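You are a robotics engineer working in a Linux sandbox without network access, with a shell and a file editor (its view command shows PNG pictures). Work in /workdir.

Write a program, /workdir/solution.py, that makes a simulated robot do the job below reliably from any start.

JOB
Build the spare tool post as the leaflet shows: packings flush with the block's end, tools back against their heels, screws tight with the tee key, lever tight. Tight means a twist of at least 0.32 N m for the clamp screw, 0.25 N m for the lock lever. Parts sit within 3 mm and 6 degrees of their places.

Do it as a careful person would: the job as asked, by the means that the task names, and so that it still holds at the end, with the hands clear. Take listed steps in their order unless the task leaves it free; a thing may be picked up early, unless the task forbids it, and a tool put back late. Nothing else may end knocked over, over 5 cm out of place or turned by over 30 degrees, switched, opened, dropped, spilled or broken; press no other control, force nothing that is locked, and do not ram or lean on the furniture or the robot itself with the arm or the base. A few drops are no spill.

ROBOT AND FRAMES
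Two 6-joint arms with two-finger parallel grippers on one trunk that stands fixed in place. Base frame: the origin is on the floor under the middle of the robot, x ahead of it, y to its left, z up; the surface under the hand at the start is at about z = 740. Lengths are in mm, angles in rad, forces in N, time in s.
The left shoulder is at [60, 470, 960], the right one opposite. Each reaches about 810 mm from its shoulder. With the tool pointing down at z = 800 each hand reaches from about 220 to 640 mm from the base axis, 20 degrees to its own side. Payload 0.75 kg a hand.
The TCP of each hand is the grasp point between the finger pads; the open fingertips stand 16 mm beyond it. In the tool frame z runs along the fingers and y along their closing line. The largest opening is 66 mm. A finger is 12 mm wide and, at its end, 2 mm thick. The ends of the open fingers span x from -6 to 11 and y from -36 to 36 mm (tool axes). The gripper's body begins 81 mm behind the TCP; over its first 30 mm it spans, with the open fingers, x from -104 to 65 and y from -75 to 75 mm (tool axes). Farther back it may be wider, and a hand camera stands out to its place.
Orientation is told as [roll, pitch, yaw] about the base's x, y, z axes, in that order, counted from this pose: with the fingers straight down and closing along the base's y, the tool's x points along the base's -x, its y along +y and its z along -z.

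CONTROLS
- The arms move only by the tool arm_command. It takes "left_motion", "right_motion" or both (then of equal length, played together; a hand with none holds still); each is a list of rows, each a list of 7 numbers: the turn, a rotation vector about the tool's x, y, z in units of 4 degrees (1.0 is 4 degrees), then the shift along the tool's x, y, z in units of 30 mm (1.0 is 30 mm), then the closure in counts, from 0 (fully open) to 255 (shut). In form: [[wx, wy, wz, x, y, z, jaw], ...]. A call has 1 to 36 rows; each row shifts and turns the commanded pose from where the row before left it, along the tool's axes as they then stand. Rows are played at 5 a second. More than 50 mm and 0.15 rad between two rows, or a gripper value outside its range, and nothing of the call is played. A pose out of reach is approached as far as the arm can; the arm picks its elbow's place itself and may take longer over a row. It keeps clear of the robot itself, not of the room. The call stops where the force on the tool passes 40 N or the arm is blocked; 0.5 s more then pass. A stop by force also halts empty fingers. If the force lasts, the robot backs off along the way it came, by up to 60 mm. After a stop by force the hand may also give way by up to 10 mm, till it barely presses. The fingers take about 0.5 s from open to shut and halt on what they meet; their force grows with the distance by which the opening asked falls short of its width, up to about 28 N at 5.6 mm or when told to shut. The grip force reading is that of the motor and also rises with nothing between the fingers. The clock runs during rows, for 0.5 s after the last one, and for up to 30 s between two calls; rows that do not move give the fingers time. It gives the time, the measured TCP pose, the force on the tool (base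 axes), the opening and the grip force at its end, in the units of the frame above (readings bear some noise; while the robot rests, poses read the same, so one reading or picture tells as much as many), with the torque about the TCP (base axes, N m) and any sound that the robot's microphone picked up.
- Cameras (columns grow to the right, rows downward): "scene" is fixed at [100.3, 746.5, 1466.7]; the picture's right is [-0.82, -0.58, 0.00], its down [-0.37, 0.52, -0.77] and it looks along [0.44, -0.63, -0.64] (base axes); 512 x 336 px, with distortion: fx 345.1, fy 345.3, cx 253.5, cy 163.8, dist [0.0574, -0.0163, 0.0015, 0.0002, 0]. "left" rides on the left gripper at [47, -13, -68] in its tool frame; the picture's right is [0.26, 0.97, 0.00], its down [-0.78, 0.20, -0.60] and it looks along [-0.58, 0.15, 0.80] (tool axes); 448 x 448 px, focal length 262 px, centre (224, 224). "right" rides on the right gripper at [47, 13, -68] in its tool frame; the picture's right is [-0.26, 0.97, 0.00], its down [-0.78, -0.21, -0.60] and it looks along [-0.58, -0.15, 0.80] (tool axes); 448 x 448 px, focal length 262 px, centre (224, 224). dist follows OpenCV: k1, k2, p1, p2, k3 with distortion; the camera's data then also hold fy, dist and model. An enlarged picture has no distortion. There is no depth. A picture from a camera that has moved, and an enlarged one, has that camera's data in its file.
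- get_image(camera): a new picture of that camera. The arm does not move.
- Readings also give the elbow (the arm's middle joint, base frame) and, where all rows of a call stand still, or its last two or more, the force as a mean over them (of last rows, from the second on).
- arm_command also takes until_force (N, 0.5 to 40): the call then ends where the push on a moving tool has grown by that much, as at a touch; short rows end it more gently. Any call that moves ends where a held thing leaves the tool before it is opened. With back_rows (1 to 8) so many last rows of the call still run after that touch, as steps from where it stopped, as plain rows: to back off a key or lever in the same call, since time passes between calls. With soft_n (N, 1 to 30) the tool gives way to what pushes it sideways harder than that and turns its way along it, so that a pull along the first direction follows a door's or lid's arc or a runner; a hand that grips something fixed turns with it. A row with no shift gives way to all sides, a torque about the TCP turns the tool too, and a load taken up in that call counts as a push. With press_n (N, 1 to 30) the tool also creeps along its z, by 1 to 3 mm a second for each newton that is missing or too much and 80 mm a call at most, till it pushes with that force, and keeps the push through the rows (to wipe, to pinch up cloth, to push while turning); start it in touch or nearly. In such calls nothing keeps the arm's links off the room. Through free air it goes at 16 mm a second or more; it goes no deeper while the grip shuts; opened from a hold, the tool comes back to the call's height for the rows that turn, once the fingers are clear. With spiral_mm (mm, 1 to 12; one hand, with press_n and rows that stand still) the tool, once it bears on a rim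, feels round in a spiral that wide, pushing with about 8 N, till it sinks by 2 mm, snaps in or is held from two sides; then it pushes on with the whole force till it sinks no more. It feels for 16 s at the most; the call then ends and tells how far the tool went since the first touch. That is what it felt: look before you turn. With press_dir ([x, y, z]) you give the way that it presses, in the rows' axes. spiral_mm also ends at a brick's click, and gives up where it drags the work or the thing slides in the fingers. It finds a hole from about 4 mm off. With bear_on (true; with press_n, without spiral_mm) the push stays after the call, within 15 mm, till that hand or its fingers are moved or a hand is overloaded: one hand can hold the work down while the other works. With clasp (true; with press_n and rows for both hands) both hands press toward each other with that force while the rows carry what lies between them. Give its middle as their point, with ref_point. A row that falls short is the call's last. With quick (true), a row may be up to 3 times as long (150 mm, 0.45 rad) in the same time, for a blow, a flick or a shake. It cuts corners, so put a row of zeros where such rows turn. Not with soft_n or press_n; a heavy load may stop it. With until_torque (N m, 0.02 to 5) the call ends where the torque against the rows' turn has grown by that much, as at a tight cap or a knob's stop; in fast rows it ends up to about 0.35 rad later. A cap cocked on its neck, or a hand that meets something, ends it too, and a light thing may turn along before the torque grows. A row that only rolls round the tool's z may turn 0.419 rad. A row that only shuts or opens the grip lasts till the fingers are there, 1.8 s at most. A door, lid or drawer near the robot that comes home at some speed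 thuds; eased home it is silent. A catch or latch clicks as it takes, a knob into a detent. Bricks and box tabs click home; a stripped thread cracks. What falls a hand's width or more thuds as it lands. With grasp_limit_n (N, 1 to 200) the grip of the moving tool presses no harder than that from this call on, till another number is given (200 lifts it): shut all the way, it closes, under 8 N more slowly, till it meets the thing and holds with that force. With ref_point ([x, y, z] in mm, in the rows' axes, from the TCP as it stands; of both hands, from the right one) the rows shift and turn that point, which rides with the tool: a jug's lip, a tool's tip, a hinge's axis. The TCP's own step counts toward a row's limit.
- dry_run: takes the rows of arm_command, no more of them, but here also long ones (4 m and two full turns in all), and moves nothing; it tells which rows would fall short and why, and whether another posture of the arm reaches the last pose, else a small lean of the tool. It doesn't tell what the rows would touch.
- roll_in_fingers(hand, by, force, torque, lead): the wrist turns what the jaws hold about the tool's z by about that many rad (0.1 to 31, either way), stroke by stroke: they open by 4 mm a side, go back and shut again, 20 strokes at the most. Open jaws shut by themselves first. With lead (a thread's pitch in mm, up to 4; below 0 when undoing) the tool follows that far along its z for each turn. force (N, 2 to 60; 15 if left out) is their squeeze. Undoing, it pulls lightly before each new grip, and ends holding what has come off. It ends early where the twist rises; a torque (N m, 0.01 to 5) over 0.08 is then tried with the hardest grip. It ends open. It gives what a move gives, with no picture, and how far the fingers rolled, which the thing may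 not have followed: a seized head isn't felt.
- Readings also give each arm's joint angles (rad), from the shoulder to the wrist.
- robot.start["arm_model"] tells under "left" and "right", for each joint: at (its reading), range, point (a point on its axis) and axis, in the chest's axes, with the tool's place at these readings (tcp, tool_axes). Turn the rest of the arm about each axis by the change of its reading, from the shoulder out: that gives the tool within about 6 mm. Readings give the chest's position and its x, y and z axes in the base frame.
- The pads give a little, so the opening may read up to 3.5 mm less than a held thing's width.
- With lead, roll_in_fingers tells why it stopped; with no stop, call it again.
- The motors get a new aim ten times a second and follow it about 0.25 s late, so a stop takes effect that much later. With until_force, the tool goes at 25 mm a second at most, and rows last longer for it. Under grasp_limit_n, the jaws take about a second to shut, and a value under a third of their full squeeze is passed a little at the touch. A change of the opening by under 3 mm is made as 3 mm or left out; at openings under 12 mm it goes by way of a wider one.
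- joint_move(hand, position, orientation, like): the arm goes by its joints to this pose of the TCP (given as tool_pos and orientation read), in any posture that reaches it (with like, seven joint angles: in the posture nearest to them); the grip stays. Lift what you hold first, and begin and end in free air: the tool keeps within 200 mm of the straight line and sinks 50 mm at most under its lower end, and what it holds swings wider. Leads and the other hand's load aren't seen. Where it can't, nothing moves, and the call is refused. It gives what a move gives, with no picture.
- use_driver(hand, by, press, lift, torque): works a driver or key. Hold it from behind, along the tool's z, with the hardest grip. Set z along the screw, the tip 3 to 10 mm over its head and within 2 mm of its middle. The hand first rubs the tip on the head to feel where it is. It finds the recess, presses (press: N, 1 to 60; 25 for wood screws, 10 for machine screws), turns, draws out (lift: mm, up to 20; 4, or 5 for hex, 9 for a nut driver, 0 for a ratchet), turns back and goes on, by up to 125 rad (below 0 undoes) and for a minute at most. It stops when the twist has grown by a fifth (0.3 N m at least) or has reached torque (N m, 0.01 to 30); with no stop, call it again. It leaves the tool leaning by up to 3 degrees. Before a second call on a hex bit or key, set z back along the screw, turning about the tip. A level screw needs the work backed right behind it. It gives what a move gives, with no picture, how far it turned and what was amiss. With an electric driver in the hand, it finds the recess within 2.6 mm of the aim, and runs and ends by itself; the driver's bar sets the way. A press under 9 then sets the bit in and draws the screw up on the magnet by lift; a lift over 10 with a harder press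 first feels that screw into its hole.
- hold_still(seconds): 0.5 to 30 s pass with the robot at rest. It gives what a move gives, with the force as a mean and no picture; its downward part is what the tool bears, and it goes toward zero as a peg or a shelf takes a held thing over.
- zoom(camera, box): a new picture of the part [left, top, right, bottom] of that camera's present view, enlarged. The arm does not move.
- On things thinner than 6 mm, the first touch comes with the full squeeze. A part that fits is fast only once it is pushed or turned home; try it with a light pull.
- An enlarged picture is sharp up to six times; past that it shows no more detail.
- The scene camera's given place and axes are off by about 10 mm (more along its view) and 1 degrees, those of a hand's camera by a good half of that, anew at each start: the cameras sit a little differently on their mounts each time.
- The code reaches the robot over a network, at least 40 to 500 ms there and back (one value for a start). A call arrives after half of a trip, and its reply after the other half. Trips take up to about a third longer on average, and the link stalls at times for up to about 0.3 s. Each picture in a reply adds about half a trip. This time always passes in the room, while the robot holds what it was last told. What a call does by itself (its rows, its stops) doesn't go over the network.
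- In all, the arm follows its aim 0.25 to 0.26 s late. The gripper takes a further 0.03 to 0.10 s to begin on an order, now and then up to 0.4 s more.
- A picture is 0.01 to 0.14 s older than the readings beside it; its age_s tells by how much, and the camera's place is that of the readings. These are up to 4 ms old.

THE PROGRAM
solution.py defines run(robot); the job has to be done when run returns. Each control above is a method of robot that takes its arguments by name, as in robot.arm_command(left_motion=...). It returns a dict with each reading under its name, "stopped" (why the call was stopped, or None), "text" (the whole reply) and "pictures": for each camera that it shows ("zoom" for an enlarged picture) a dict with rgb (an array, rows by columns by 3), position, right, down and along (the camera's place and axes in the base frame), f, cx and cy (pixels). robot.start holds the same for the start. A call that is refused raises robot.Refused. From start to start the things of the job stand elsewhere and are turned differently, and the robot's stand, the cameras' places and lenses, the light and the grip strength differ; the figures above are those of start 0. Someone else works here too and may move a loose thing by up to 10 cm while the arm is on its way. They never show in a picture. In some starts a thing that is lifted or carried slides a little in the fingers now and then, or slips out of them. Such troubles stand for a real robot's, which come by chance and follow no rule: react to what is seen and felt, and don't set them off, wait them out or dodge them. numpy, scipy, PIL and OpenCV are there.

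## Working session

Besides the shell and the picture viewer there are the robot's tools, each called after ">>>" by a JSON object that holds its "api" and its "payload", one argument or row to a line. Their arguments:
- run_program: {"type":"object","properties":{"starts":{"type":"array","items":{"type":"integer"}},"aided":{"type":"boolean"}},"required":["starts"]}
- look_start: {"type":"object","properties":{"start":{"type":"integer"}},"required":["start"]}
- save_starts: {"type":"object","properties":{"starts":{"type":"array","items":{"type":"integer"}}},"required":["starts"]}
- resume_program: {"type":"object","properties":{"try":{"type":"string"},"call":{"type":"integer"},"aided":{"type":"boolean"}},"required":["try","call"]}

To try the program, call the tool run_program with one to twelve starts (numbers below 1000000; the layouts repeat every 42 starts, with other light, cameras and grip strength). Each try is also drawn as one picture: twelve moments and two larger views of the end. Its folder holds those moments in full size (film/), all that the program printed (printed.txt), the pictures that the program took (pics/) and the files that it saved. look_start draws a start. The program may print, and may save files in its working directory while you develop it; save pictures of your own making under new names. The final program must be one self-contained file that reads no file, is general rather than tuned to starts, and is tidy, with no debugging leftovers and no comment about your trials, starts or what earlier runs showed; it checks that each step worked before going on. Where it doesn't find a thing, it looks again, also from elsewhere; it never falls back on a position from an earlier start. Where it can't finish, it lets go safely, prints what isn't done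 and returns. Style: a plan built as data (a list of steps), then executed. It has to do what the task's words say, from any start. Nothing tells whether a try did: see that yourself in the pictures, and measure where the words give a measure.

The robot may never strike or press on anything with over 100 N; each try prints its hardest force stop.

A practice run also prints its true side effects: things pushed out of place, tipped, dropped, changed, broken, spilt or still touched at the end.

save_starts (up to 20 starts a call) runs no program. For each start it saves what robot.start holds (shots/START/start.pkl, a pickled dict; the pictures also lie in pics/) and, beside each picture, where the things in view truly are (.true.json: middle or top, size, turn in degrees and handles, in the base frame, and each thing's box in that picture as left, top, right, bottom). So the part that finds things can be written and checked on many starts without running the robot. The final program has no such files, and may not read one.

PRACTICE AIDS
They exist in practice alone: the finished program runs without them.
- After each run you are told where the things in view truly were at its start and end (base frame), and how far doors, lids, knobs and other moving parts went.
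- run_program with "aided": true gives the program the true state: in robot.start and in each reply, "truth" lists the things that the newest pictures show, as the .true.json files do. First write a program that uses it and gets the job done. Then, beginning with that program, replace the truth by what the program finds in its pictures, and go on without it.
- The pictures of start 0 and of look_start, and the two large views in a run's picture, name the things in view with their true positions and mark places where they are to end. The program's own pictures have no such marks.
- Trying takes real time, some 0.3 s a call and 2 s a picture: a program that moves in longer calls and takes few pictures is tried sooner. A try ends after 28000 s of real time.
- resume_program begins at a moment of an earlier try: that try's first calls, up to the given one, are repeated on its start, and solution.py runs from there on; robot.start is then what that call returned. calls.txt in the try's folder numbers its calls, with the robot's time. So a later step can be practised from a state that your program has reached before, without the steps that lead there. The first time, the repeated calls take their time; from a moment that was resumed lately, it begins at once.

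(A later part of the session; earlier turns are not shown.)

```bash
cd /workdir && cat src/8_handle.py
```

```text
# ---------------------------------------------------------------- taking, gauging and putting

def check_grip(arm, thing, width):
    if not -4.5 < arm.opening - width < 3:
        arm.held = None
        raise Slip(f'the {thing.kind} is not in the fingers')


def check_hold(arm):
    check_grip(arm, arm.held, arm.width)


def close_on(cell, arm, thing, T, g):
    """Shuts the fingers on a thing that is at T, with its grasp g."""
    G, width = (column[g] for column in grasps(thing.kind)[:2])
    cell.travel(arm, T @ G @ at(z=-LOOK), max(WIDE, width + SPARE))
    view = cell.aimed(cell.view(arm, apply(T, thing.shape.corners), 1.4), thing)
    start = view.slid(thing.shape, T, 4 * view.scale(T[:3, 3]), level=True)
    fit = refine(thing.shape, start, belief((0.7, 0.7, 3), (2, 2, 1)), [view], pivot=apply(start, thing.shape.middle))
    if fit.score < 0.3:
        raise Trouble(f'the {thing.kind} is not where it was')
    thing.pose = fit.pose
    arm.grip(width + SPARE)
    for back in (7, 0):
        arm.glide(thing.pose @ G @ at(z=-back), step=8)
        arm.settle(thing.pose @ G @ at(z=-back), sideways=1.2, height=1.0)
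    arm.grip(0, grasp_limit_n=200)
    check_grip(arm, thing, width)
    arm.held, arm.grasp, arm.width, thing.in_hand, thing.mounted = thing, g, width, inv(G), False


def take(cell, arm, thing, T, g):
    close_on(cell, arm, thing, T, g)
    arm.glide(at(z=45) @ arm.pose, step=8, free=False)
    check_hold(arm)


def let_go(arm, back=LOOK):
    if arm.held is not arm.twin.held:
        arm.held.pose = arm.pose @ arm.held.in_hand
    arm.held = None
    T = arm.pose
    arm.queue(arm.aim(arm.q, 0))
    arm.grip(arm.width + SPARE)
    arm.glide(T @ at(z=-back), step=8, free=False)


def find_in_hand(arm, views):
    """Measures how the held thing sits between the fingers, where it may have turned or slid."""
    thing, best = arm.held, None
    check_hold(arm)
    for turn, slide in ((0, 0), (0, 5), (0.2, 0), (-0.2, 0), (0, 10), (0.4, 0), (-0.4, 0)):
        start = at(z=-slide) @ arm.pose @ about(TIP, ry(turn)) @ thing.in_hand
        prior = belief((2, 6, 2), (3, 1.5, 3), arm.pose)
        fit = refine(thing.shape, start, prior, views, (10, 7, 5, 3, 2, 1.3, 1), apply(arm.pose, TIP))
        best = fit if best is None or fit.score > best.score + 0.03 else best
        if best.score > 0.6:
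            break
    if best.score < 0.25:
        raise Trouble(f'the {thing.kind} is not seen in the fingers')
    thing.pose, thing.in_hand = best.pose, inv(arm.pose) @ best.pose


def set_down(cell, arm, T):
    thing = arm.held
    cell.travel(arm, at(z=30) @ T @ inv(thing.in_hand))
    find_in_hand(arm, [cell.aimed(cell.view(arm, apply(arm.pose @ thing.in_hand, thing.shape.corners), 1.5), thing)])
    for height in (6, -1):
        arm.glide(at(z=height) @ T @ inv(thing.in_hand), step=6, free=height > 0)
    let_go(arm)
    thing.pose = T


def fetch(cell, kind, goals):
    """Gets a thing into a hand so that it can go to one of its goals; returns the arm and the pose to go to."""
    thing = cell.locate(kind)
    for _ in range(4):
        arm, g, T, end = plan_transfer(cell, thing, stances := goals(thing))
        take(cell, arm, thing, T, g)
        if end in stances:
            return arm, end.choice(cell.arms.index(arm), g)
        set_down(cell, arm, end.choice(cell.arms.index(arm), g))
        if not cell.inspect(thing):
            break
    raise Trouble(f'the {kind} could not be taken the right way round')


def meetings(cell, thing, giver, hold, width, costs):
    """Ways to pass a thing that the giver holds with this grasp, the best first: its pose and the taker's grasp."""
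    (G, _, _), points = grasps(thing.kind), cell.obstacles()
    skin = apply(hold, gripper_shape(round(width + SPARE)).skin[0])
    wanted = [g for g in np.flatnonzero(costs < np.inf) if all(
        room(gripper_shape(WIDE), G[g] @ at(z=-back), skin, floor=False) > 7 for back in (0, 20, LOOK))]
    places = np.array([at(x, y, z) @ turn for x in (410, 480) for y in range(-210, 211, 70) for z in (830, 910)
                       for turn in turns(24)])
    ease = strain(giver, [places @ hold, places @ hold @ at(z=-LOOK)])
    ease += 2 * (length(places[:, :2, 3] - cell.slide.middle[:2]) < 130) + places[:, 2, 3] / 200
    places, ease = places[ease < np.inf], ease[ease < np.inf]
    totals = {g: ease + costs[g] + strain(giver.twin, [places @ G[g], places @ G[g] @ at(z=-LOOK)]) for g in wanted}
    for g in sorted(totals, key=lambda g: totals[g].min()):
        for T in places[totals[g].argsort()[:min(30, (totals[g] < np.inf).sum())]]:
            if min(room(thing.shape, T, points), *[room(gripper_shape(WIDE), T @ H, points) for H in (hold, G[g])]) > 20:
                yield T @ hold, g
                break


def hand_over(cell, giver, costs, then=None):
    """Passes the held thing to the other hand, with the cheapest grasp from which it can then be passed back."""
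    taker, thing = giver.twin, giver.held
    G, widths, _ = grasps(thing.kind)
    for T, g in meetings(cell, thing, giver, inv(thing.in_hand), giver.width, costs):
        if then is None or any(meetings(cell, thing, taker, G[g], widths[g], then)):
            cell.travel(giver, T)
            close_on(cell, taker, thing, giver.pose @ thing.in_hand, g)
            let_go(giver, 70)
            check_hold(taker)
            return taker
    raise Trouble(f'the hands cannot pass the {thing.kind}')


def regrip(cell, arm, costs):
    """Passes the held thing from hand to hand until the best arm has it, by costs for each arm and grasp."""
    a = costs.min(1).argmin()
    if costs[cell.arms.index(arm), arm.grasp] < np.inf:
        return arm
    if arm is cell.arms[a]:
        arm = hand_over(cell, arm, np.zeros(costs.shape[1]), costs[a])
    return hand_over(cell, arm, costs[a])


def watch(cell, arm, points):
    """Brings the other hand's camera to where it sees these points, across this hand's line of sight."""
    other, centre, options = arm.twin, points.mean(0), []
    sight = unit((centre - (arm.pose @ arm.lens)[:3, 3])[:2])
    blockers = [(gripper_shape(round(arm.opening)), arm.pose)] + [(t.shape, t.pose) for t in cell.things if t.mounted]
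    poses = [other.looking(centre, distance, other.azimuth(centre) + swing * DEG, tilt * DEG, pixel=(0, -0.36))
             for distance, swing, tilt in itertools.product((230, 290), range(-75, 76, 15), (25, 40, 55))]
    for k, T in enumerate([other.pose] + poses):
        camera = T @ other.lens
        eye, (x, y, z) = camera[:3, 3], apply(inv(camera), centre)
        if other.leeway(T) > 0.03 and abs(x) < 0.3 * z and -0.55 * z < y < -0.2 * z and z < 300:
            hidden = np.any([shape.hides(apply(inv(U), eye), apply(inv(U), points)) for shape, U in blockers], 0).mean()
            ray = unit(centre - eye)
            cost = 3 * hidden + 1.5 * (unit(ray[:2]) @ sight) ** 2 + 2 * (ray[2] + 0.5) ** 2 + z / 500 - 0.3 * (k == 0)
            options.append((cost, k, T))
    for _, k, T in sorted(options):
        if k == 0 and other.jaw == 0:
            return
        if cell.apart(other, other.joints(T)) > 35 and room(gripper_shape(66), T, cell.obstacles()) > 20:
            cell.open_jaw(other, OPEN)
            way = cell.free_way(other, other.joints(T))
            if way and min(cell.apart(other, q) for q in way) > 15:
                return other.follow(way)
    raise Trouble('the other hand finds no place to watch from')


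def anchor(cell, views, base):
    """Corrects each view's camera so that the base is seen where it is known to be."""
    for view in views:
        prior = belief(0.3, 1.5)
        fit = refine(base.shape, base.pose, prior, [cell.aimed(view, base)], (8, 5, 3, 2, 1.3, 1), view.target)
        if fit.score > 0.3 and fit.points > 15:
            view.camera = base.pose @ inv(fit.pose) @ view.camera


def remeasure(cell, views, thing, guesses=()):
    """Fits a mounted thing anew, from its last pose and from the guesses; tells whether it was seen clearly."""
    views = [cell.aimed(view, thing) for view in views]
    fits = [refine(thing.shape, T, belief((0.7, 0.7, 3), (2, 2, 1.5)), views, (10, 7, 5, 3, 2, 1.3, 1),
                   apply(T, thing.shape.middle)) for T in (thing.pose, *guesses)]
    fit = max(fits, key=lambda f: f.score)
    if fit.score > 0.3:
        thing.pose = fit.pose
    return fit.score > 0.3


def gauge(cell, arm, thing, base, guesses=()):
    """Measures a thing against its base with both cameras."""
    held = thing is arm.held
    skin = thing.shape.skin[0]
    points = apply(arm.pose @ thing.in_hand if held else thing.pose, skin[length(skin) < 70])
    watch(cell, arm, points[::len(points) // 24])
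    points = np.concatenate([points, apply(cell.slide.pose, 36 * circle(8)), *[apply(T, thing.shape.corners) for T in guesses]])
    views = [cell.view(a, points, 1.1) for a in cell.arms]
    for view in views:
        view.target = points.mean(0)
    anchor(cell, views, cell.slide)
    if base is not cell.slide and remeasure(cell, views, base):
        anchor(cell, views, base)
    if held:
        return find_in_hand(arm, [cell.aimed(view, thing) for view in views])
    if not remeasure(cell, views, thing, guesses):
        raise Trouble(f'the {thing.kind} is not seen in its place')


def bring(arm, T, tip=(0, 0, 0), **tolerances):
    """Moves the held thing to a pose through free air, taking most care of its point tip."""
    goal = T @ inv(arm.held.in_hand)
    if arm.leeway(goal) < -0.08:
        raise Trouble(f'the {arm.held.kind} sits too askew in the fingers')
    if length(gap(goal, arm.pose) * [50, 50, 50, 1, 1, 1]) > 5:
        arm.glide(goal, step=8)
    arm.settle(goal, apply(arm.held.in_hand, tip), **tolerances)


def thread_on(cell, kind, base, place, hovers, symmetries=None):
    """Lowers a part over the stud onto its seat, lining it up at each of the hovering heights."""
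    seat = cell.slide.pose @ place
    arm, seat = fetch(cell, kind, lambda t: [Stance(cell, t, seat, [at(z=h) for h in (hovers[-1] / 2, *hovers)], symmetries)])
    thing = arm.held
    cell.travel(arm, at(z=hovers[0] + 6) @ seat @ inv(thing.in_hand))
    for hover, below in zip(hovers, [*hovers[1:], 0]):
        for attempt in range(5):
            gauge(cell, arm, thing, cell.slide)
            if base is not cell.slide:
                seat[:2, 3] = base.pose[:2, 3]
            off = gap(at(z=hover) @ seat, thing.pose)
            bring(arm, at(z=hover) @ seat)
            say('   hover', kind, hover, off[:3] / DEG, off[3:], 'left', gap(at(z=hover) @ seat, arm.pose @ thing.in_hand)[3:])
            if length(off[3:5]) > 3 or length(off[:3]) > 3 * DEG:
                continue
            arm.glide(at(z=hover - 12) @ seat @ inv(thing.in_hand), step=3, free=False)
            say('   entry', gap(at(z=hover - 12) @ seat, arm.pose @ thing.in_hand)[3:], arm.reply[arm.side + '_contact_force'])
            if (arm.pose @ thing.in_hand)[2, 3] < seat[2, 3] + hover - 7:
                break
            bring(arm, at(z=hover + 2) @ seat)
        else:
            raise Trouble(f'the {kind} does not go on')
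        arm.glide(at(z=below + 2 * (below > 0)) @ seat @ inv(thing.in_hand), step=6, free=False)
    gauge(cell, arm, thing, cell.slide)
    say('   seated', G(thing.pose, seat), arm.reply[arm.side + '_contact_force'])
    let_go(arm)
    thing.mounted, thing.pose = True, seat
    gauge(cell, arm, thing, cell.slide)
    say('   released', G(thing.pose, seat))
    return thing


def easiest(cell, thing, ways, opening, margin=2.0):
    """Of several ways, each a list of tool poses, the one that an arm takes most easily; and that arm."""
    points = cell.obstacles(thing)
    costs = [(float(strain(arm, way)), a, k) for a, arm in enumerate(cell.arms) for k, way in enumerate(ways)]
    for cost, a, k in sorted(costs):
        if cost < np.inf and all(room(gripper_shape(opening), T, points) > margin for T in ways[k]):
            return cell.arms[a], k
    raise Trouble(f'no hand can get at the {thing.kind}')


def slide_in(cell, kind, place, short, lift):
    """Brings a packing or a tool into its slot from the side, so much short of its place."""
    block, side = cell.all('block')[0], np.sign(place[1, 3])
    ahead = 2 * (kind == 'tool' and side > 0)

    def seat(x=0, y=0, z=0):
        return block.pose @ at(x - short, y * side, z) @ place

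    arm, _ = fetch(cell, kind, lambda t: [Stance(cell, t, seat(ahead, 0, lift), [at(y=13 * side), at(y=26 * side)])])
    thing = arm.held
    cell.travel(arm, seat(ahead, 28, lift + 3) @ inv(thing.in_hand))
    for _ in range(6):
        gauge(cell, arm, thing, block)
        off = gap(seat(ahead, 17, lift), thing.pose)
        say('   beside', kind, off[:3] / DEG, off[3:])
        bring(arm, seat(ahead, 17, lift), height=0.7)
        if length(off[:3]) < 1.5 * DEG and abs(off[5]) < 2:
            arm.glide(seat(ahead, 1, lift) @ inv(thing.in_hand), step=3, free=False)
            gauge(cell, arm, thing, block)
            say('   inside', G(thing.pose, seat(ahead, 1, lift)))
            if length(gap(seat(ahead, 1, lift), thing.pose)[3:]) < 4:
                break
            bring(arm, seat(ahead, 20, lift))
    else:
        raise Trouble(f'the {kind} does not go into its slot')
    bring(arm, seat(0, 0.3, lift / 2))
    arm.glide(seat(0, 0.3, -0.7) @ inv(thing.in_hand), step=2, free=False)
    let_go(arm)
    thing.mounted = True
    gauge(cell, arm, thing, block)
    say('   released', G(thing.pose, seat()), tr(kind, thing.middle), tr('block', block.middle))
    return thing


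def push_flush(cell, packing, place):
    """Pushes a packing on with one fingertip until the other one meets the block's end."""
    block = cell.all('block')[0]
    for _ in range(4):
        short = apply(inv(block.pose @ place), packing.pose[:3, 3])[0]
        if short < 0.8:
            return
        ways = [[block.pose @ at(-26 - back, -15, 12.4) @ tool_axes(0, tilt * DEG) @ at(2.1, 0, -16)
                 for back in (short + 12, short + 4, 3)] for tilt in range(35, 70, 5)]
        arm, k = easiest(cell, packing, ways, 14)
        cell.travel(arm, ways[k][0], 14)
        gauge(cell, arm, packing, block)
        arm.glide(ways[k][1], step=5)
        arm.settle(ways[k][1], height=0.6)
        arm.glide(at(4) @ ways[k][2], step=2.5, free=False)
        arm.glide(at(-20, 0, 15) @ ways[k][2], free=False)
        gauge(cell, arm, packing, block, [block.pose @ place @ at(x) for x in np.arange(0, short, 4)])
        say('   pushed', G(packing.pose, block.pose @ place), tr('packing', packing.middle), tr('block', block.middle))
    raise Trouble('the packing does not end flush with the block')


def push_to_heel(cell, tool, packing):
    """Takes a tool by the last of its shank and slides it back against its packing's heel."""
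    block = cell.all('block')[0]
    for _ in range(4):
        short = apply(inv(packing.pose), tool.pose[:3, 3])[0] - 16
        if short < 0.8:
            return
        holds = [at(32, 0, 8) @ tool_axes(np.pi, tilt * DEG) @ at(2.1, 0, -16) for tilt in range(35, 70, 5)]
        arm, k = easiest(cell, tool, [[tool.pose @ at(x) @ H for x in (12, 0, -short)] for H in holds], 18, 1.0)
        cell.travel(arm, tool.pose @ at(12) @ holds[k], 20)
        gauge(cell, arm, tool, block)
        arm.glide(tool.pose @ holds[k], step=4)
        arm.settle(tool.pose @ holds[k])
        arm.grip(8)
        goal = pose(arm.pose, arm.pose[:3, 3] - (short + 0.2) * tool.pose[:3, 0])
        arm.glide(goal, step=2, free=False)
        say('   slid', short, G(arm.pose, goal), arm.opening)
        arm.grip(20)
        arm.glide(at(-20, 0, 15) @ arm.pose, free=False)
        gauge(cell, arm, tool, block, [tool.pose @ at(-short * k) for k in (0.5, 1)])
        gauge(cell, arm, packing, block)
        say('   pushed', G(tool.pose, packing.pose @ at(16, 0, 5)), tr('tool', tool.middle), tr('packing', packing.middle))
    raise Trouble('the tool does not meet its heel')
```

```bash
cd /workdir && cat src/1_math.py src/3_parts.py src/5_arm.py
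```

```text
"""Builds the spare tool post as its leaflet shows.

The hand cameras find every thing by fitting a model of its edges to the pictures.  The bolted
slide serves as the gauge that the arms are calibrated on.  Poses are 4 x 4 matrices in the base
frame, lengths are in mm and angles in rad.
"""
import functools
import itertools
from dataclasses import dataclass, field

import cv2
import numpy as np
from scipy.optimize import least_squares
from scipy.spatial import ConvexHull, KDTree
from scipy.spatial.transform import Rotation

DEG = np.pi / 180
TABLE = 740.0
X, Y, Z = np.eye(3)


class Trouble(Exception):
    """A step did not go as planned."""


class Stop(Trouble):
    """An arm met a force or a torque that ended its move."""


class Slip(Trouble):
    """The fingers lost what they held."""


# ---------------------------------------------------------------- rigid motions

def at(x=0.0, y=0.0, z=0.0):
    return np.array([[1, 0, 0, x], [0, 1, 0, y], [0, 0, 1, z], [0, 0, 0, 1.0]])


def rx(a):
    c, s = np.cos(a), np.sin(a)
    return np.array([[1, 0, 0, 0], [0, c, -s, 0], [0, s, c, 0], [0, 0, 0, 1]])


def ry(a):
    c, s = np.cos(a), np.sin(a)
    return np.array([[c, 0, s, 0], [0, 1, 0, 0], [-s, 0, c, 0], [0, 0, 0, 1]])


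def rz(a):
    c, s = np.cos(a), np.sin(a)
    return np.array([[c, -s, 0, 0], [s, c, 0, 0], [0, 0, 1, 0], [0, 0, 0, 1]])


def pose(axes, place=(0, 0, 0)):
    T = at(*place)
    T[:3, :3] = axes[:3, :3]
    return T


def twist(step):
    """The pose given by a rotation vector followed by a shift."""
    return pose(cv2.Rodrigues(np.array(step[:3], float))[0], step[3:])


def inv(T):
    return pose(T.T, -T[:3, 3] @ T[:3, :3])


def apply(T, points):
    return np.asarray(points, float) @ T[:3, :3].T + T[:3, 3]


def length(v):
    return np.linalg.norm(v, axis=-1)


def unit(v):
    return v / (length(v)[..., None] + 1e-12)


def wrap(a, period=2 * np.pi):
    return (a + period / 2) % period - period / 2


def heading(v):
    return np.arctan2(v[1], v[0])


def lean(T):
    """The angle between a pose's z and the vertical."""
    return np.arccos(np.clip(T[2, 2], -1, 1))


def gap(A, B):
    """The rotation vector and the shift, in base axes, that take pose B to pose A."""
    R = A[:3, :3] @ B[:3, :3].T
    v, c = np.array([R[2, 1] - R[1, 2], R[0, 2] - R[2, 0], R[1, 0] - R[0, 1]]) / 2, (R.trace() - 1) / 2
    v = unit(v) * np.arctan2(length(v), c) if c > -0.99 else Rotation.from_matrix(R).as_rotvec()
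    return np.concatenate([v, A[:3, 3] - B[:3, 3]])


def nudge(T, step):
    """Turns a pose about its own origin and shifts it, both in base axes."""
    return pose(twist(step) @ T, T[:3, 3] + step[3:])


def about(point, T):
    """The turn T, made about a point."""
    return at(*point) @ T @ at(*-np.asarray(point, float))


def along(z, place=(0, 0, 0)):
    """A pose whose z points along the given direction."""
    z = unit(np.asarray(z, float))
    x = unit(np.cross(Y if abs(z[1]) < 0.9 else X, z))
    return pose(np.stack([x, np.cross(z, x), z], 1), place)


def between(A, B, step=15.0, turn=0.1):
    """Poses on the straight way from A (left out) to B."""
    d = gap(B, A)
    n = int(max(length(d[3:]) / step, length(d[:3]) / turn)) + 1
    return [nudge(A, d * k / n) for k in range(1, n + 1)]


def belief(degrees, mm, axes=np.eye(4)):
    """The information matrix of a pose known to within these spreads along the given axes."""
    spread = np.concatenate([DEG * np.ones(3) * degrees, np.ones(3) * mm])
    R = np.kron(np.eye(2), axes[:3, :3])
    return R @ np.diag(spread ** -2.0) @ R.T


# ---------------------------------------------------------------- the things of the job

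STUD_TOP = 96.7
SLIDE_HEIGHT = 53.6
PIN = np.array([-19.0, 0, 0])
PACKING_PLACES = [rz(turn) @ at(-13, 21.3, 9.7) for turn in (0, np.pi)]
ON_PACKING = at(16, 0, 5)
SCREW_HOLES = [np.array([x, y, 42.0]) for x in (14.1, -14.1) for y in (21.3, -21.3)]


def slide_shape():
    s = Shape().box((-36, -108, -25), (36, 42, 0)).box((-29, -116.3, -46.1), (29, 47.4, -25))
    s.box((-62.2, -130.4, -SLIDE_HEIGHT), (62.2, 62.2, -46.1))
    s.rod((0, 0, 0), (0, 0, STUD_TOP - 0.8), 4.76, rims=[0]).rim((0, 0, STUD_TOP), 4)
    s.rod(PIN, PIN + 14 * Z, 3, rims=[0]).rim(PIN + 15 * Z, 2.3)
    s.rod((0, -118.8, -13), (0, -130.8, -13), 17).rod((0, -130.8, -13), (0, -140, -13), 24.4)
    for x, y in itertools.product((-50.3, 50.3), (50.4, -118.8)):
        s.rod((x, y, -46.1), (x, y, -40.6), 6.2)
    return s.hull(list(itertools.product((-22, 22), (-140, -166), (-35, 9))))


def block_shape():
    s = Shape().box((-26, -28, 0), (26, 28, 9.7)).box((-26, -28, 31.3), (26, 28, 42))
    s.box((-26, -14.5, 9.7), (26, 14.5, 31.3), edges='xz').rim((0, 0, 42), 10.3)
    for hole in SCREW_HOLES:
        s.rim(hole, 4.7)
    return s


def tool_shape():
    s = Shape().box((-48, -6, 0), (-17.5, 6, 12), 'green').box((-17.5, -6, 0), (35.4, 6, 12), edges='x')
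    s.line((35.4, 6, 12), (48, 5.8, 12), (35.4, -3, 12))
    return s.hull([(35.4, y, z) for y in (-4, 6) for z in (0, 12)] + [(48, 5.8, 12)])


def lever_shape():
    s = Shape().rod((0, 0, 0), (0, 0, 27.6), 15).rim((0, 0, 18.2), 15).rim((0, 0, 0), 6.5)
    s.hull(np.concatenate([15 * circle(16) + 27.6 * Z, 10.5 * circle(16) + 30.9 * Z])).rim(30.9 * Z, 10.5)
    return s.rod((10, 0, 21.5), (66.8, 0, 41), 4.4, rims=[])


def key_shape():
    s, hexagon = Shape().rounded_box((-36, -7, 89.5), (36, 7, 106), 3.2, 'red'), 3.46 * circle(6)
    for corner in hexagon:
        s.line(corner, corner + 89.5 * Z)
    return s.line(*hexagon, hexagon[0]).hull(np.concatenate([hexagon, hexagon + 89.5 * Z]))


def screw_block_shape():
    s = Shape().box((-85, -22, 0), (85, 22, 22), 'wood')
    for x in (-66, -22, 22, 66):
        s.rim((x, 0, 22), 4.5)
    return s


SHAPES = {
    'slide': slide_shape(),
    'sleeve': Shape().rod((0, 0, 0), (0, 0, 48), 9, 'bronze').rim(48 * Z, 6.24),
    'ring': Shape().rod((0, 0, 0), (0, 0, 8), 27).rim(8 * Z, 10.3).rim(PIN + 8 * Z, 4.9),
    'block': block_shape(),
    'packing': Shape().box((-39, -6, 0), (39, 6, 5), 'brass').box((-39, -6, 5), (-32, 6, 17), 'brass'),
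    'tool': tool_shape(),
    'screw': Shape().rod(22 * Z, 30 * Z, 6.5, 'dark').rod((0, 0, 0), 22 * Z, 3.7, 'dark', [0]).rim(30 * Z, 3.5),
    'collar': Shape().rod((0, 0, 0), (0, 0, 28), 12).rim(28 * Z, 6.4),
    'washer': Shape().rod((0, 0, 0), (0, 0, 5), 14, 'brass').rim(5 * Z, 6.4),
    'lever': lever_shape(),
    'key': key_shape(),
    'key block': Shape().box((-32, -32, 0), (32, 32, 34), 'wood').rim(34 * Z, 4.5),
    'peg': Shape().box((-22, -22, 0), (22, 22, 11.7), 'wood').rod(11.7 * Z, 20 * Z, 8, 'wood', rims=[]),
    'screw block': screw_block_shape(),
    'rest': (Shape().box((-42, -22, 0), (42, -12.4, 14)).box((-42, 12.4, 0), (42, 22, 14))
             .box((-42, -12.4, 0), (42, 12.4, 5.4))),
    'leaflet': (Shape().box((-96, -210, 0), (96, 210, 3))
                .hull([(x + d, y, z) for x, z in ((-96, 0), (-10, 265)) for y in (-210, 210) for d in (0, 8)])),
}


def resting(kind, turn, raised=0.0):
    """A way to lie on the table, with the shape's middle over the origin."""
    corners = apply(turn, SHAPES[kind].corners)
    return at(*-apply(turn, SHAPES[kind].middle)[:2], raised - corners[:, 2].min()) @ turn


UPRIGHT, QUARTER = np.eye(4), np.pi / 2
LIES = {kind: [resting(kind, *way) for way in ways] for kind, ways in {
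    'leaflet': [[UPRIGHT]], 'screw block': [[UPRIGHT]], 'key block': [[UPRIGHT]], 'peg': [[UPRIGHT]],
    'block': [[UPRIGHT]], 'rest': [[UPRIGHT]], 'ring': [[UPRIGHT]],
    'key': [[UPRIGHT, 6], [rx(QUARTER + 2 * DEG)]],
    'tool': [[UPRIGHT]],
    'lever': [[ry(9 * DEG) @ rx(QUARTER)], [ry(9 * DEG) @ rx(-QUARTER)], [UPRIGHT]],
    'packing': [[UPRIGHT], [rx(QUARTER)], [rx(-QUARTER)], [UPRIGHT, 7], [ry(0.3)], [ry(-0.3)]],
    'sleeve': [[UPRIGHT], [ry(QUARTER)]],
    'collar': [[UPRIGHT], [ry(QUARTER)]],
    'washer': [[UPRIGHT, 20], [UPRIGHT]],
    'screw': [[ry(83 * DEG)], [UPRIGHT, 6]],
}.items()}
COUNTS = {'packing': 2, 'tool': 2, 'screw': 4}
WEIGHTS = {'block': 5.7, 'lever': 1.7, 'ring': 1.2, 'tool': 1.0}


# ---------------------------------------------------------------- the gripper, in its tool frame

TIP = np.array([2.9, 0, 16.0])
FINGER = [[(8, 0, 16), (-2.1, 0, 16), (7.5, 2.2, 16), (-2.1, 2.2, 16),
           (17, 4.9, -30), (-18.5, 4.5, -30), (17, 21.8, -30), (-18.5, 21.8, -30)],
          [(17, 4.9, -30), (-18.5, 4.5, -30), (17, 21.8, -30), (-18.5, 21.8, -30)]
          + list(itertools.product((29, -25), (6, 24), (-45, -55)))
          + list(itertools.product((17, -22), (6, 26), [-81]))]
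FINGER_EDGES = [[(16.53, 4.95, -30), (7.98, 0, 16), (-2.11, 0, 16), (-23.67, 5.88, -45)],
                [(7.51, 2.18, 16), (16.96, 21.79, -30)],
                [(8.27, 4.95, -35), (1.26, 1.98, -1.43), (-13.58, 5.88, -45)]]
BODY = [((-28, -75, -116), (28, 75, -81)), ((-30, -30, -215), (30, 30, -116)),
        ((-104, -28, -175), (-28, 28, -98)), ((28, -27, -92), (66, 27, -62))]
HAND_BALLS = np.array([(-45, 0, -135, 75), (0, 45, -100, 45), (0, -45, -100, 45), (40, 0, -77, 40),
                       (0, 0, -50, 55), (0, 0, -5, 40)])
OPEN = 66.0


def both_fingers(corners, opening):
    return [(np.array(corners) + opening / 2 * Y) * [1, side, 1] for side in (-1, 1)]


@functools.lru_cache(None)
def finger_shape(opening):
    s = Shape()
    for piece in FINGER:
        for corners in both_fingers(piece, opening):
            s.hull(corners)
    return s


@functools.lru_cache(None)
def gripper_shape(opening):
    s = Shape()
    s.solids += finger_shape(opening).solids
    for low, high in BODY:
        s.box(low, high)
    return s


def finger_outline(opening):
    s = Shape()
    for edge in FINGER_EDGES:
        for corners in both_fingers(edge, opening):
            s.line(*corners)
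    return s


def tool_axes(azimuth, tilt=0.0, roll=0.0):
    """The fingers point down, then tilt so that they point toward the azimuth; the camera is behind them."""
    return rz(azimuth) @ ry(np.pi - tilt) @ rz(roll)


# ---------------------------------------------------------------- the arms

SIDES = {'left': -1, 'right': 1}
RANGES = np.array([[-3.0, 3.0], [-1.7, 1.15], [0.64, 2.9], [-2.9, 2.9], [0.2, 2.1], [-2.95, 2.95]])
READING_OFFSETS = np.array([0, -1.4, 0.9, 0, -0.2, 0]) / 1000
DROOP = np.array([0, 54, 16, 40, 40, 0]) / 1e6
YIELD = np.array([0, 6, 2, 16, 16, 16]) / 1e6
FRICTION = np.array([2, 10.5, 6.5, 3, 4, 2.5]) / 1000
TRUNK_FRONT, TRUNK_TOP = 182, 843
UPPER_ARM, CROOK = np.hypot(60, 300), np.arctan2(60, 300)


def shoulder(side):
    return np.array([60, -470 * SIDES[side], 960.0])


def links(side, q):
    s = SIDES[side]
    steps = [at(*shoulder(side)) @ rz(s * q[0]), ry(q[1]), at(60, 0, 300) @ ry(q[2]),
             at(z=300) @ rz(s * q[3]), ry(q[4]), rz(s * q[5]) @ at(z=200)]
    return np.array(list(itertools.accumulate(steps, np.matmul)))


def forward(side, q):
    return links(side, q)[-1]


def jacobian(side, q, point=(0, 0, 0)):
    """How the tool turns, and a point of the tool frame moves, with each joint."""
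    L = links(side, q)
    axes = np.where(np.array([1, 0, 0, 1, 0, 1])[:, None], SIDES[side] * L[:, :3, 2], L[:, :3, 1])
    return np.concatenate([axes.T, np.cross(axes, apply(L[-1], point) - L[:, :3, 3]).T])


def elbow_angle(side, T):
    """The elbow's angle at one tool pose or many; a pose that is too far gives a straight elbow."""
    reach = length(T[..., :3, 3] - 200 * T[..., :3, 2] - shoulder(side))
    return CROOK + np.arccos(np.clip((reach ** 2 - UPPER_ARM ** 2 - 300 ** 2) / (600 * UPPER_ARM), -1, 1))


def inverse(side, T):
    """The joint angles of one tool pose or many."""
    s, wrist = SIDES[side], (T[..., :3, 3] - 200 * T[..., :3, 2] - shoulder(side)).T
    bend = elbow_angle(side, T) - CROOK
    lift = np.arctan2(np.hypot(*wrist[:2]), wrist[2]) - np.arctan2(300 * np.sin(bend), UPPER_ARM + 300 * np.cos(bend))
    forearm = Rotation.from_euler('ZY', np.transpose([heading(wrist), lift + bend]))
    x, y, z = (forearm.inv().as_matrix() @ T[..., :3, :3]).T
    return np.transpose([s * heading(wrist), lift - CROOK, bend + CROOK, s * heading(z),
                         np.arccos(np.clip(z[2], -1, 1)), s * np.arctan2(y[2], -x[2])])


def trunk_gap(T):
    """The gap between the gripper, at one pose or many, and the robot's trunk."""
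    poses, skin = T.reshape(-1, 4, 4), gripper_shape(OPEN).skin[0][::12]
    gaps, near = np.full(len(poses), 100.0), poses[:, 0, 3] - 200 * poses[:, 0, 2].clip(0) < TRUNK_FRONT + 170
    x, z = (poses[near, k, :3] @ skin.T + poses[near, k, 3:] for k in (0, 2))
    gaps[near] = np.maximum(x - TRUNK_FRONT, z - TRUNK_TOP).min(1)
    return gaps.reshape(T.shape[:-2])


def leverage(side, q):
    """The lever of the hand's weight about each joint."""
    return jacobian(side, q, (0, 0, -100))[5]


def camera_pose(picture):
    axes = np.stack([picture['right'], picture['down'], picture['along']], 1)
    return pose(Rotation.from_matrix(axes).as_matrix(), picture['position'])


class Arm:
    """One arm.  It leads each joint's command by that joint's droop and friction."""

    def __init__(self, robot, side):
        self.robot, self.side, self.twin = robot, side, None
        self.errors = np.zeros(14)
        self.lead, self.band = np.zeros(6), np.zeros(6)
        self.jaw, self.held, self.grasp, self.width = 0.0, None, None, 0.0
        self.command, self.rows, self.goal, self.directions, self.jolted = None, [], None, None, False
        self.read(robot.start)
        self.lens = inv(forward(side, self.q)) @ camera_pose(robot.start['pictures'][side])

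    def read(self, reply):
        side, self.reply = self.side, reply
        told = pose(Rotation.from_euler('xyz', reply[side + '_orientation']).as_matrix() @ ry(np.pi)[:3, :3],
                    reply[side + '_tool_pos'])
        q = np.delete(reply[side + '_joint angles'], 2) + READING_OFFSETS
        J, trust = jacobian(side, q), belief(0.06, 0.12)
        self.q = q + np.linalg.solve(J.T @ trust @ J + np.eye(6) / 0.0007 ** 2, J.T @ trust @ gap(told, forward(side, q)))
        self.opening = reply[side + '_opening']

    def true_pose(self, q, errors=None):
        """Where the fingers truly are at these readings: joint offsets, sag, and the fingers' seat."""
        e = self.errors if errors is None else errors
        sag = np.array([0, e[6], e[7], 0, 0, 0]) * leverage(self.side, q) / 500
        return forward(self.side, q + e[:6] + sag) @ twist(e[8:])

    @property
    def pose(self):
        return self.true_pose(self.q)

    def joints(self, T):
        """The readings at which the fingers truly are at T."""
        q = inverse(self.side, T @ inv(twist(self.errors[8:]))) - self.errors[:6]
        return q - np.array([0, *self.errors[6:8], 0, 0, 0]) * leverage(self.side, q) / 500

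    def leeway(self, T):
        """How far the joints are from the ends of their ranges, and from the trunk, at one tool pose or many."""
        q = inverse(self.side, T) - self.errors[:6]
        return np.minimum(np.minimum(q - RANGES[:, 0], RANGES[:, 1] - q).min(-1), trunk_gap(T) / 400)

    def azimuth(self, point):
        return heading(np.subtract(point[:2], shoulder(self.side)[:2]))

    def balls(self, q):
        """Balls that cover the forearm and the hand: their centres and radii."""
        L = links(self.side, q)
        forearm = np.c_[np.linspace(L[2, :3, 3], L[3, :3, 3], 6), np.full(6, 50)]
        return np.concatenate([forearm, np.c_[apply(L[-1], HAND_BALLS[:, :3]), HAND_BALLS[:, 3]]])

    def aim(self, q, directions):
        """The commanded pose that holds the joints at q while they turn in these directions."""
        droop = DROOP * leverage(self.side, q)
        if self.held:
            centre = apply(self.held.in_hand, self.held.shape.middle)
            droop += YIELD * WEIGHTS.get(self.held.kind, 0.5) * jacobian(self.side, q, centre)[5]
        return forward(self.side, q + droop + self.lead + directions * (FRICTION + 0.42 * abs(droop) + self.band))

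    def queue(self, *poses):
        """Adds the rows that lead to these commanded poses."""
        for T in poses:
            for piece in between(self.command, T, 48, 0.145):
                d = gap(inv(self.command) @ piece, np.eye(4))
                self.rows.append([*d[:3] / (4 * DEG), *d[3:] / 30, self.jaw])
                self.command = piece

    def trace(self, path):
        """Adds the rows that run through these joint readings."""
        path = np.array([self.goal if self.rows else self.q, *path])
        if abs(np.diff(path, axis=0)).max() > 1.0:
            raise Trouble(f'the {self.side} wrist would have to swing round')
        directions = np.clip(np.diff(path, axis=0) / 0.0004, -1, 1)
        self.queue(*[self.aim(q, d) for q, d in zip(path, [directions[0], *directions])])
        self.goal, self.directions = path[-1], directions[-1]

    def send(self, **options):
        """Plays the rows."""
        rows, self.rows = self.rows, []
        for k in range(0, len(rows), 36):
            self.read(self.robot.arm_command(**{self.side + '_motion': rows[k:k + 36]}, **options))
            self.twin.read(self.reply)
            if why := self.reply['stopped']:
                self.command, self.jolted = forward(self.side, self.q), 'now the measured one' not in why
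                raise (Slip if 'left the tool' in why else Stop)(f'the {self.side} arm was stopped: {why}')

    def follow(self, path, free=True, **options):
        """Runs through joint readings and rests in the middle of the friction's band, where nothing creeps."""
        self.trace(path)
        self.queue(self.command, self.command, self.aim(self.goal, 0))
        self.send(**options)
        if free and abs(self.goal - self.q).max() > 0.06:
            raise Trouble(f'the {self.side} arm does not get where it is sent')
        if free:
            short = np.clip(self.goal - self.q, -0.012, 0.012)
            self.lead += 0.25 * short * abs(self.directions)
            self.band = np.clip(self.band + 0.06 * short * self.directions, -0.003, 0.004)

    def line(self, *poses, step=15.0, turn=0.1):
        """Joint readings on straight lines through true poses, from where the rows end."""
        first = self.true_pose(self.goal) if self.rows else self.pose
        return [self.joints(T) for A, B in zip([first, *poses], poses) for T in between(A, B, step, turn)]

    def glide(self, *poses, step=15.0, turn=0.1, free=True, **options):
        self.follow(self.line(*poses, step=step, turn=turn), free, **options)

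    def roll(self, angle):
        """Adds rows that turn only the last joint."""
        n = int(abs(angle) / 0.3) + 1
        self.rows += [[0, 0, angle / n / (4 * DEG), 0, 0, 0, self.jaw] for _ in range(n + 1)]
        self.rows[-1][2], self.command = 0, self.command @ rz(angle)

    def settle(self, T, point=TIP, sideways=0.6, height=1.0, tries=5, free=True):
        """Small corrections, with as few of the large joints as will do, until a tool point is in place."""
        for _ in range(tries):
            error = gap(T @ at(*point), self.pose @ at(*point))
            if length(error[3:5]) < sideways and abs(error[5]) < height and length(error[:3]) < 0.8 * DEG:
                break
            J, trust = jacobian(self.side, self.q, point), belief(0.4, (sideways / 2, sideways / 2, height / 2))
            choices = []
            for moving in itertools.product((0, 1), repeat=3):
                K = J * [*moving, 1, 1, 1]
                step = np.linalg.solve(K.T @ trust @ K + np.eye(6) / 0.02 ** 2, K.T @ trust @ error)
                left = error - K @ step
                choices.append((left @ trust @ left + 3 * sum(moving), step))
            self.follow([self.q + min(choices, key=lambda c: c[0])[1]], free)

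    def set_jaw(self, opening):
        """Takes effect with the next move."""
        self.jaw = float(np.clip(255 * (1 - opening / OPEN), 0, 255))

    def grip(self, opening, **options):
        self.set_jaw(opening)
        self.queue(self.command, self.command)
        self.send(**options)

    def wake(self, T):
        """Sets the commanded pose anew, by a move of the joints through free air."""
        q = self.joints(T)
        self.command, self.jolted = forward(self.side, q), False
        angles = Rotation.from_matrix((self.command @ ry(np.pi))[:3, :3]).as_euler('xyz')
        self.read(self.robot.joint_move(hand=self.side, position=self.command[:3, 3], orientation=angles,
                                        like=np.insert(q, 2, 0)))

    def looking(self, point, distance, azimuth, tilt, roll=0.0, pixel=(0, -0.3)):
        """The tool pose that shows a point in the part of the picture that the fingers leave free."""
        camera = tool_axes(azimuth, tilt, roll) @ self.lens
        return pose(camera, point - distance * unit(camera[:3, :3] @ [*pixel, 1])) @ inv(self.lens)

    def view(self, points=None, margin=1.25):
        """A new picture, enlarged round the points if there are any."""
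        box = None
        if points is not None:
            P = apply(inv(self.pose @ self.lens), points)
            u = np.clip(224 + 262.3 * P[:, :2] / np.maximum(P[:, 2:], 10), 0, 448)
            size = int(np.clip(margin * np.ptp(u, axis=0).max() + 8, 76, 448))
            corner = np.clip((u.min(0) + u.max(0) - size) / 2, 0, 448 - size).astype(int).tolist()
            box = corner + [c + size for c in corner] if size < 400 else None
        reply = self.robot.zoom(camera=self.side, box=box) if box else self.robot.get_image(camera=self.side)
        picture = reply['pictures']['zoom' if box else self.side]
        view = View(picture, self.pose @ self.lens, [(finger_shape(round(self.opening)), self.pose)])
        view.arm, view.q = self, self.q.copy()
        return view
```

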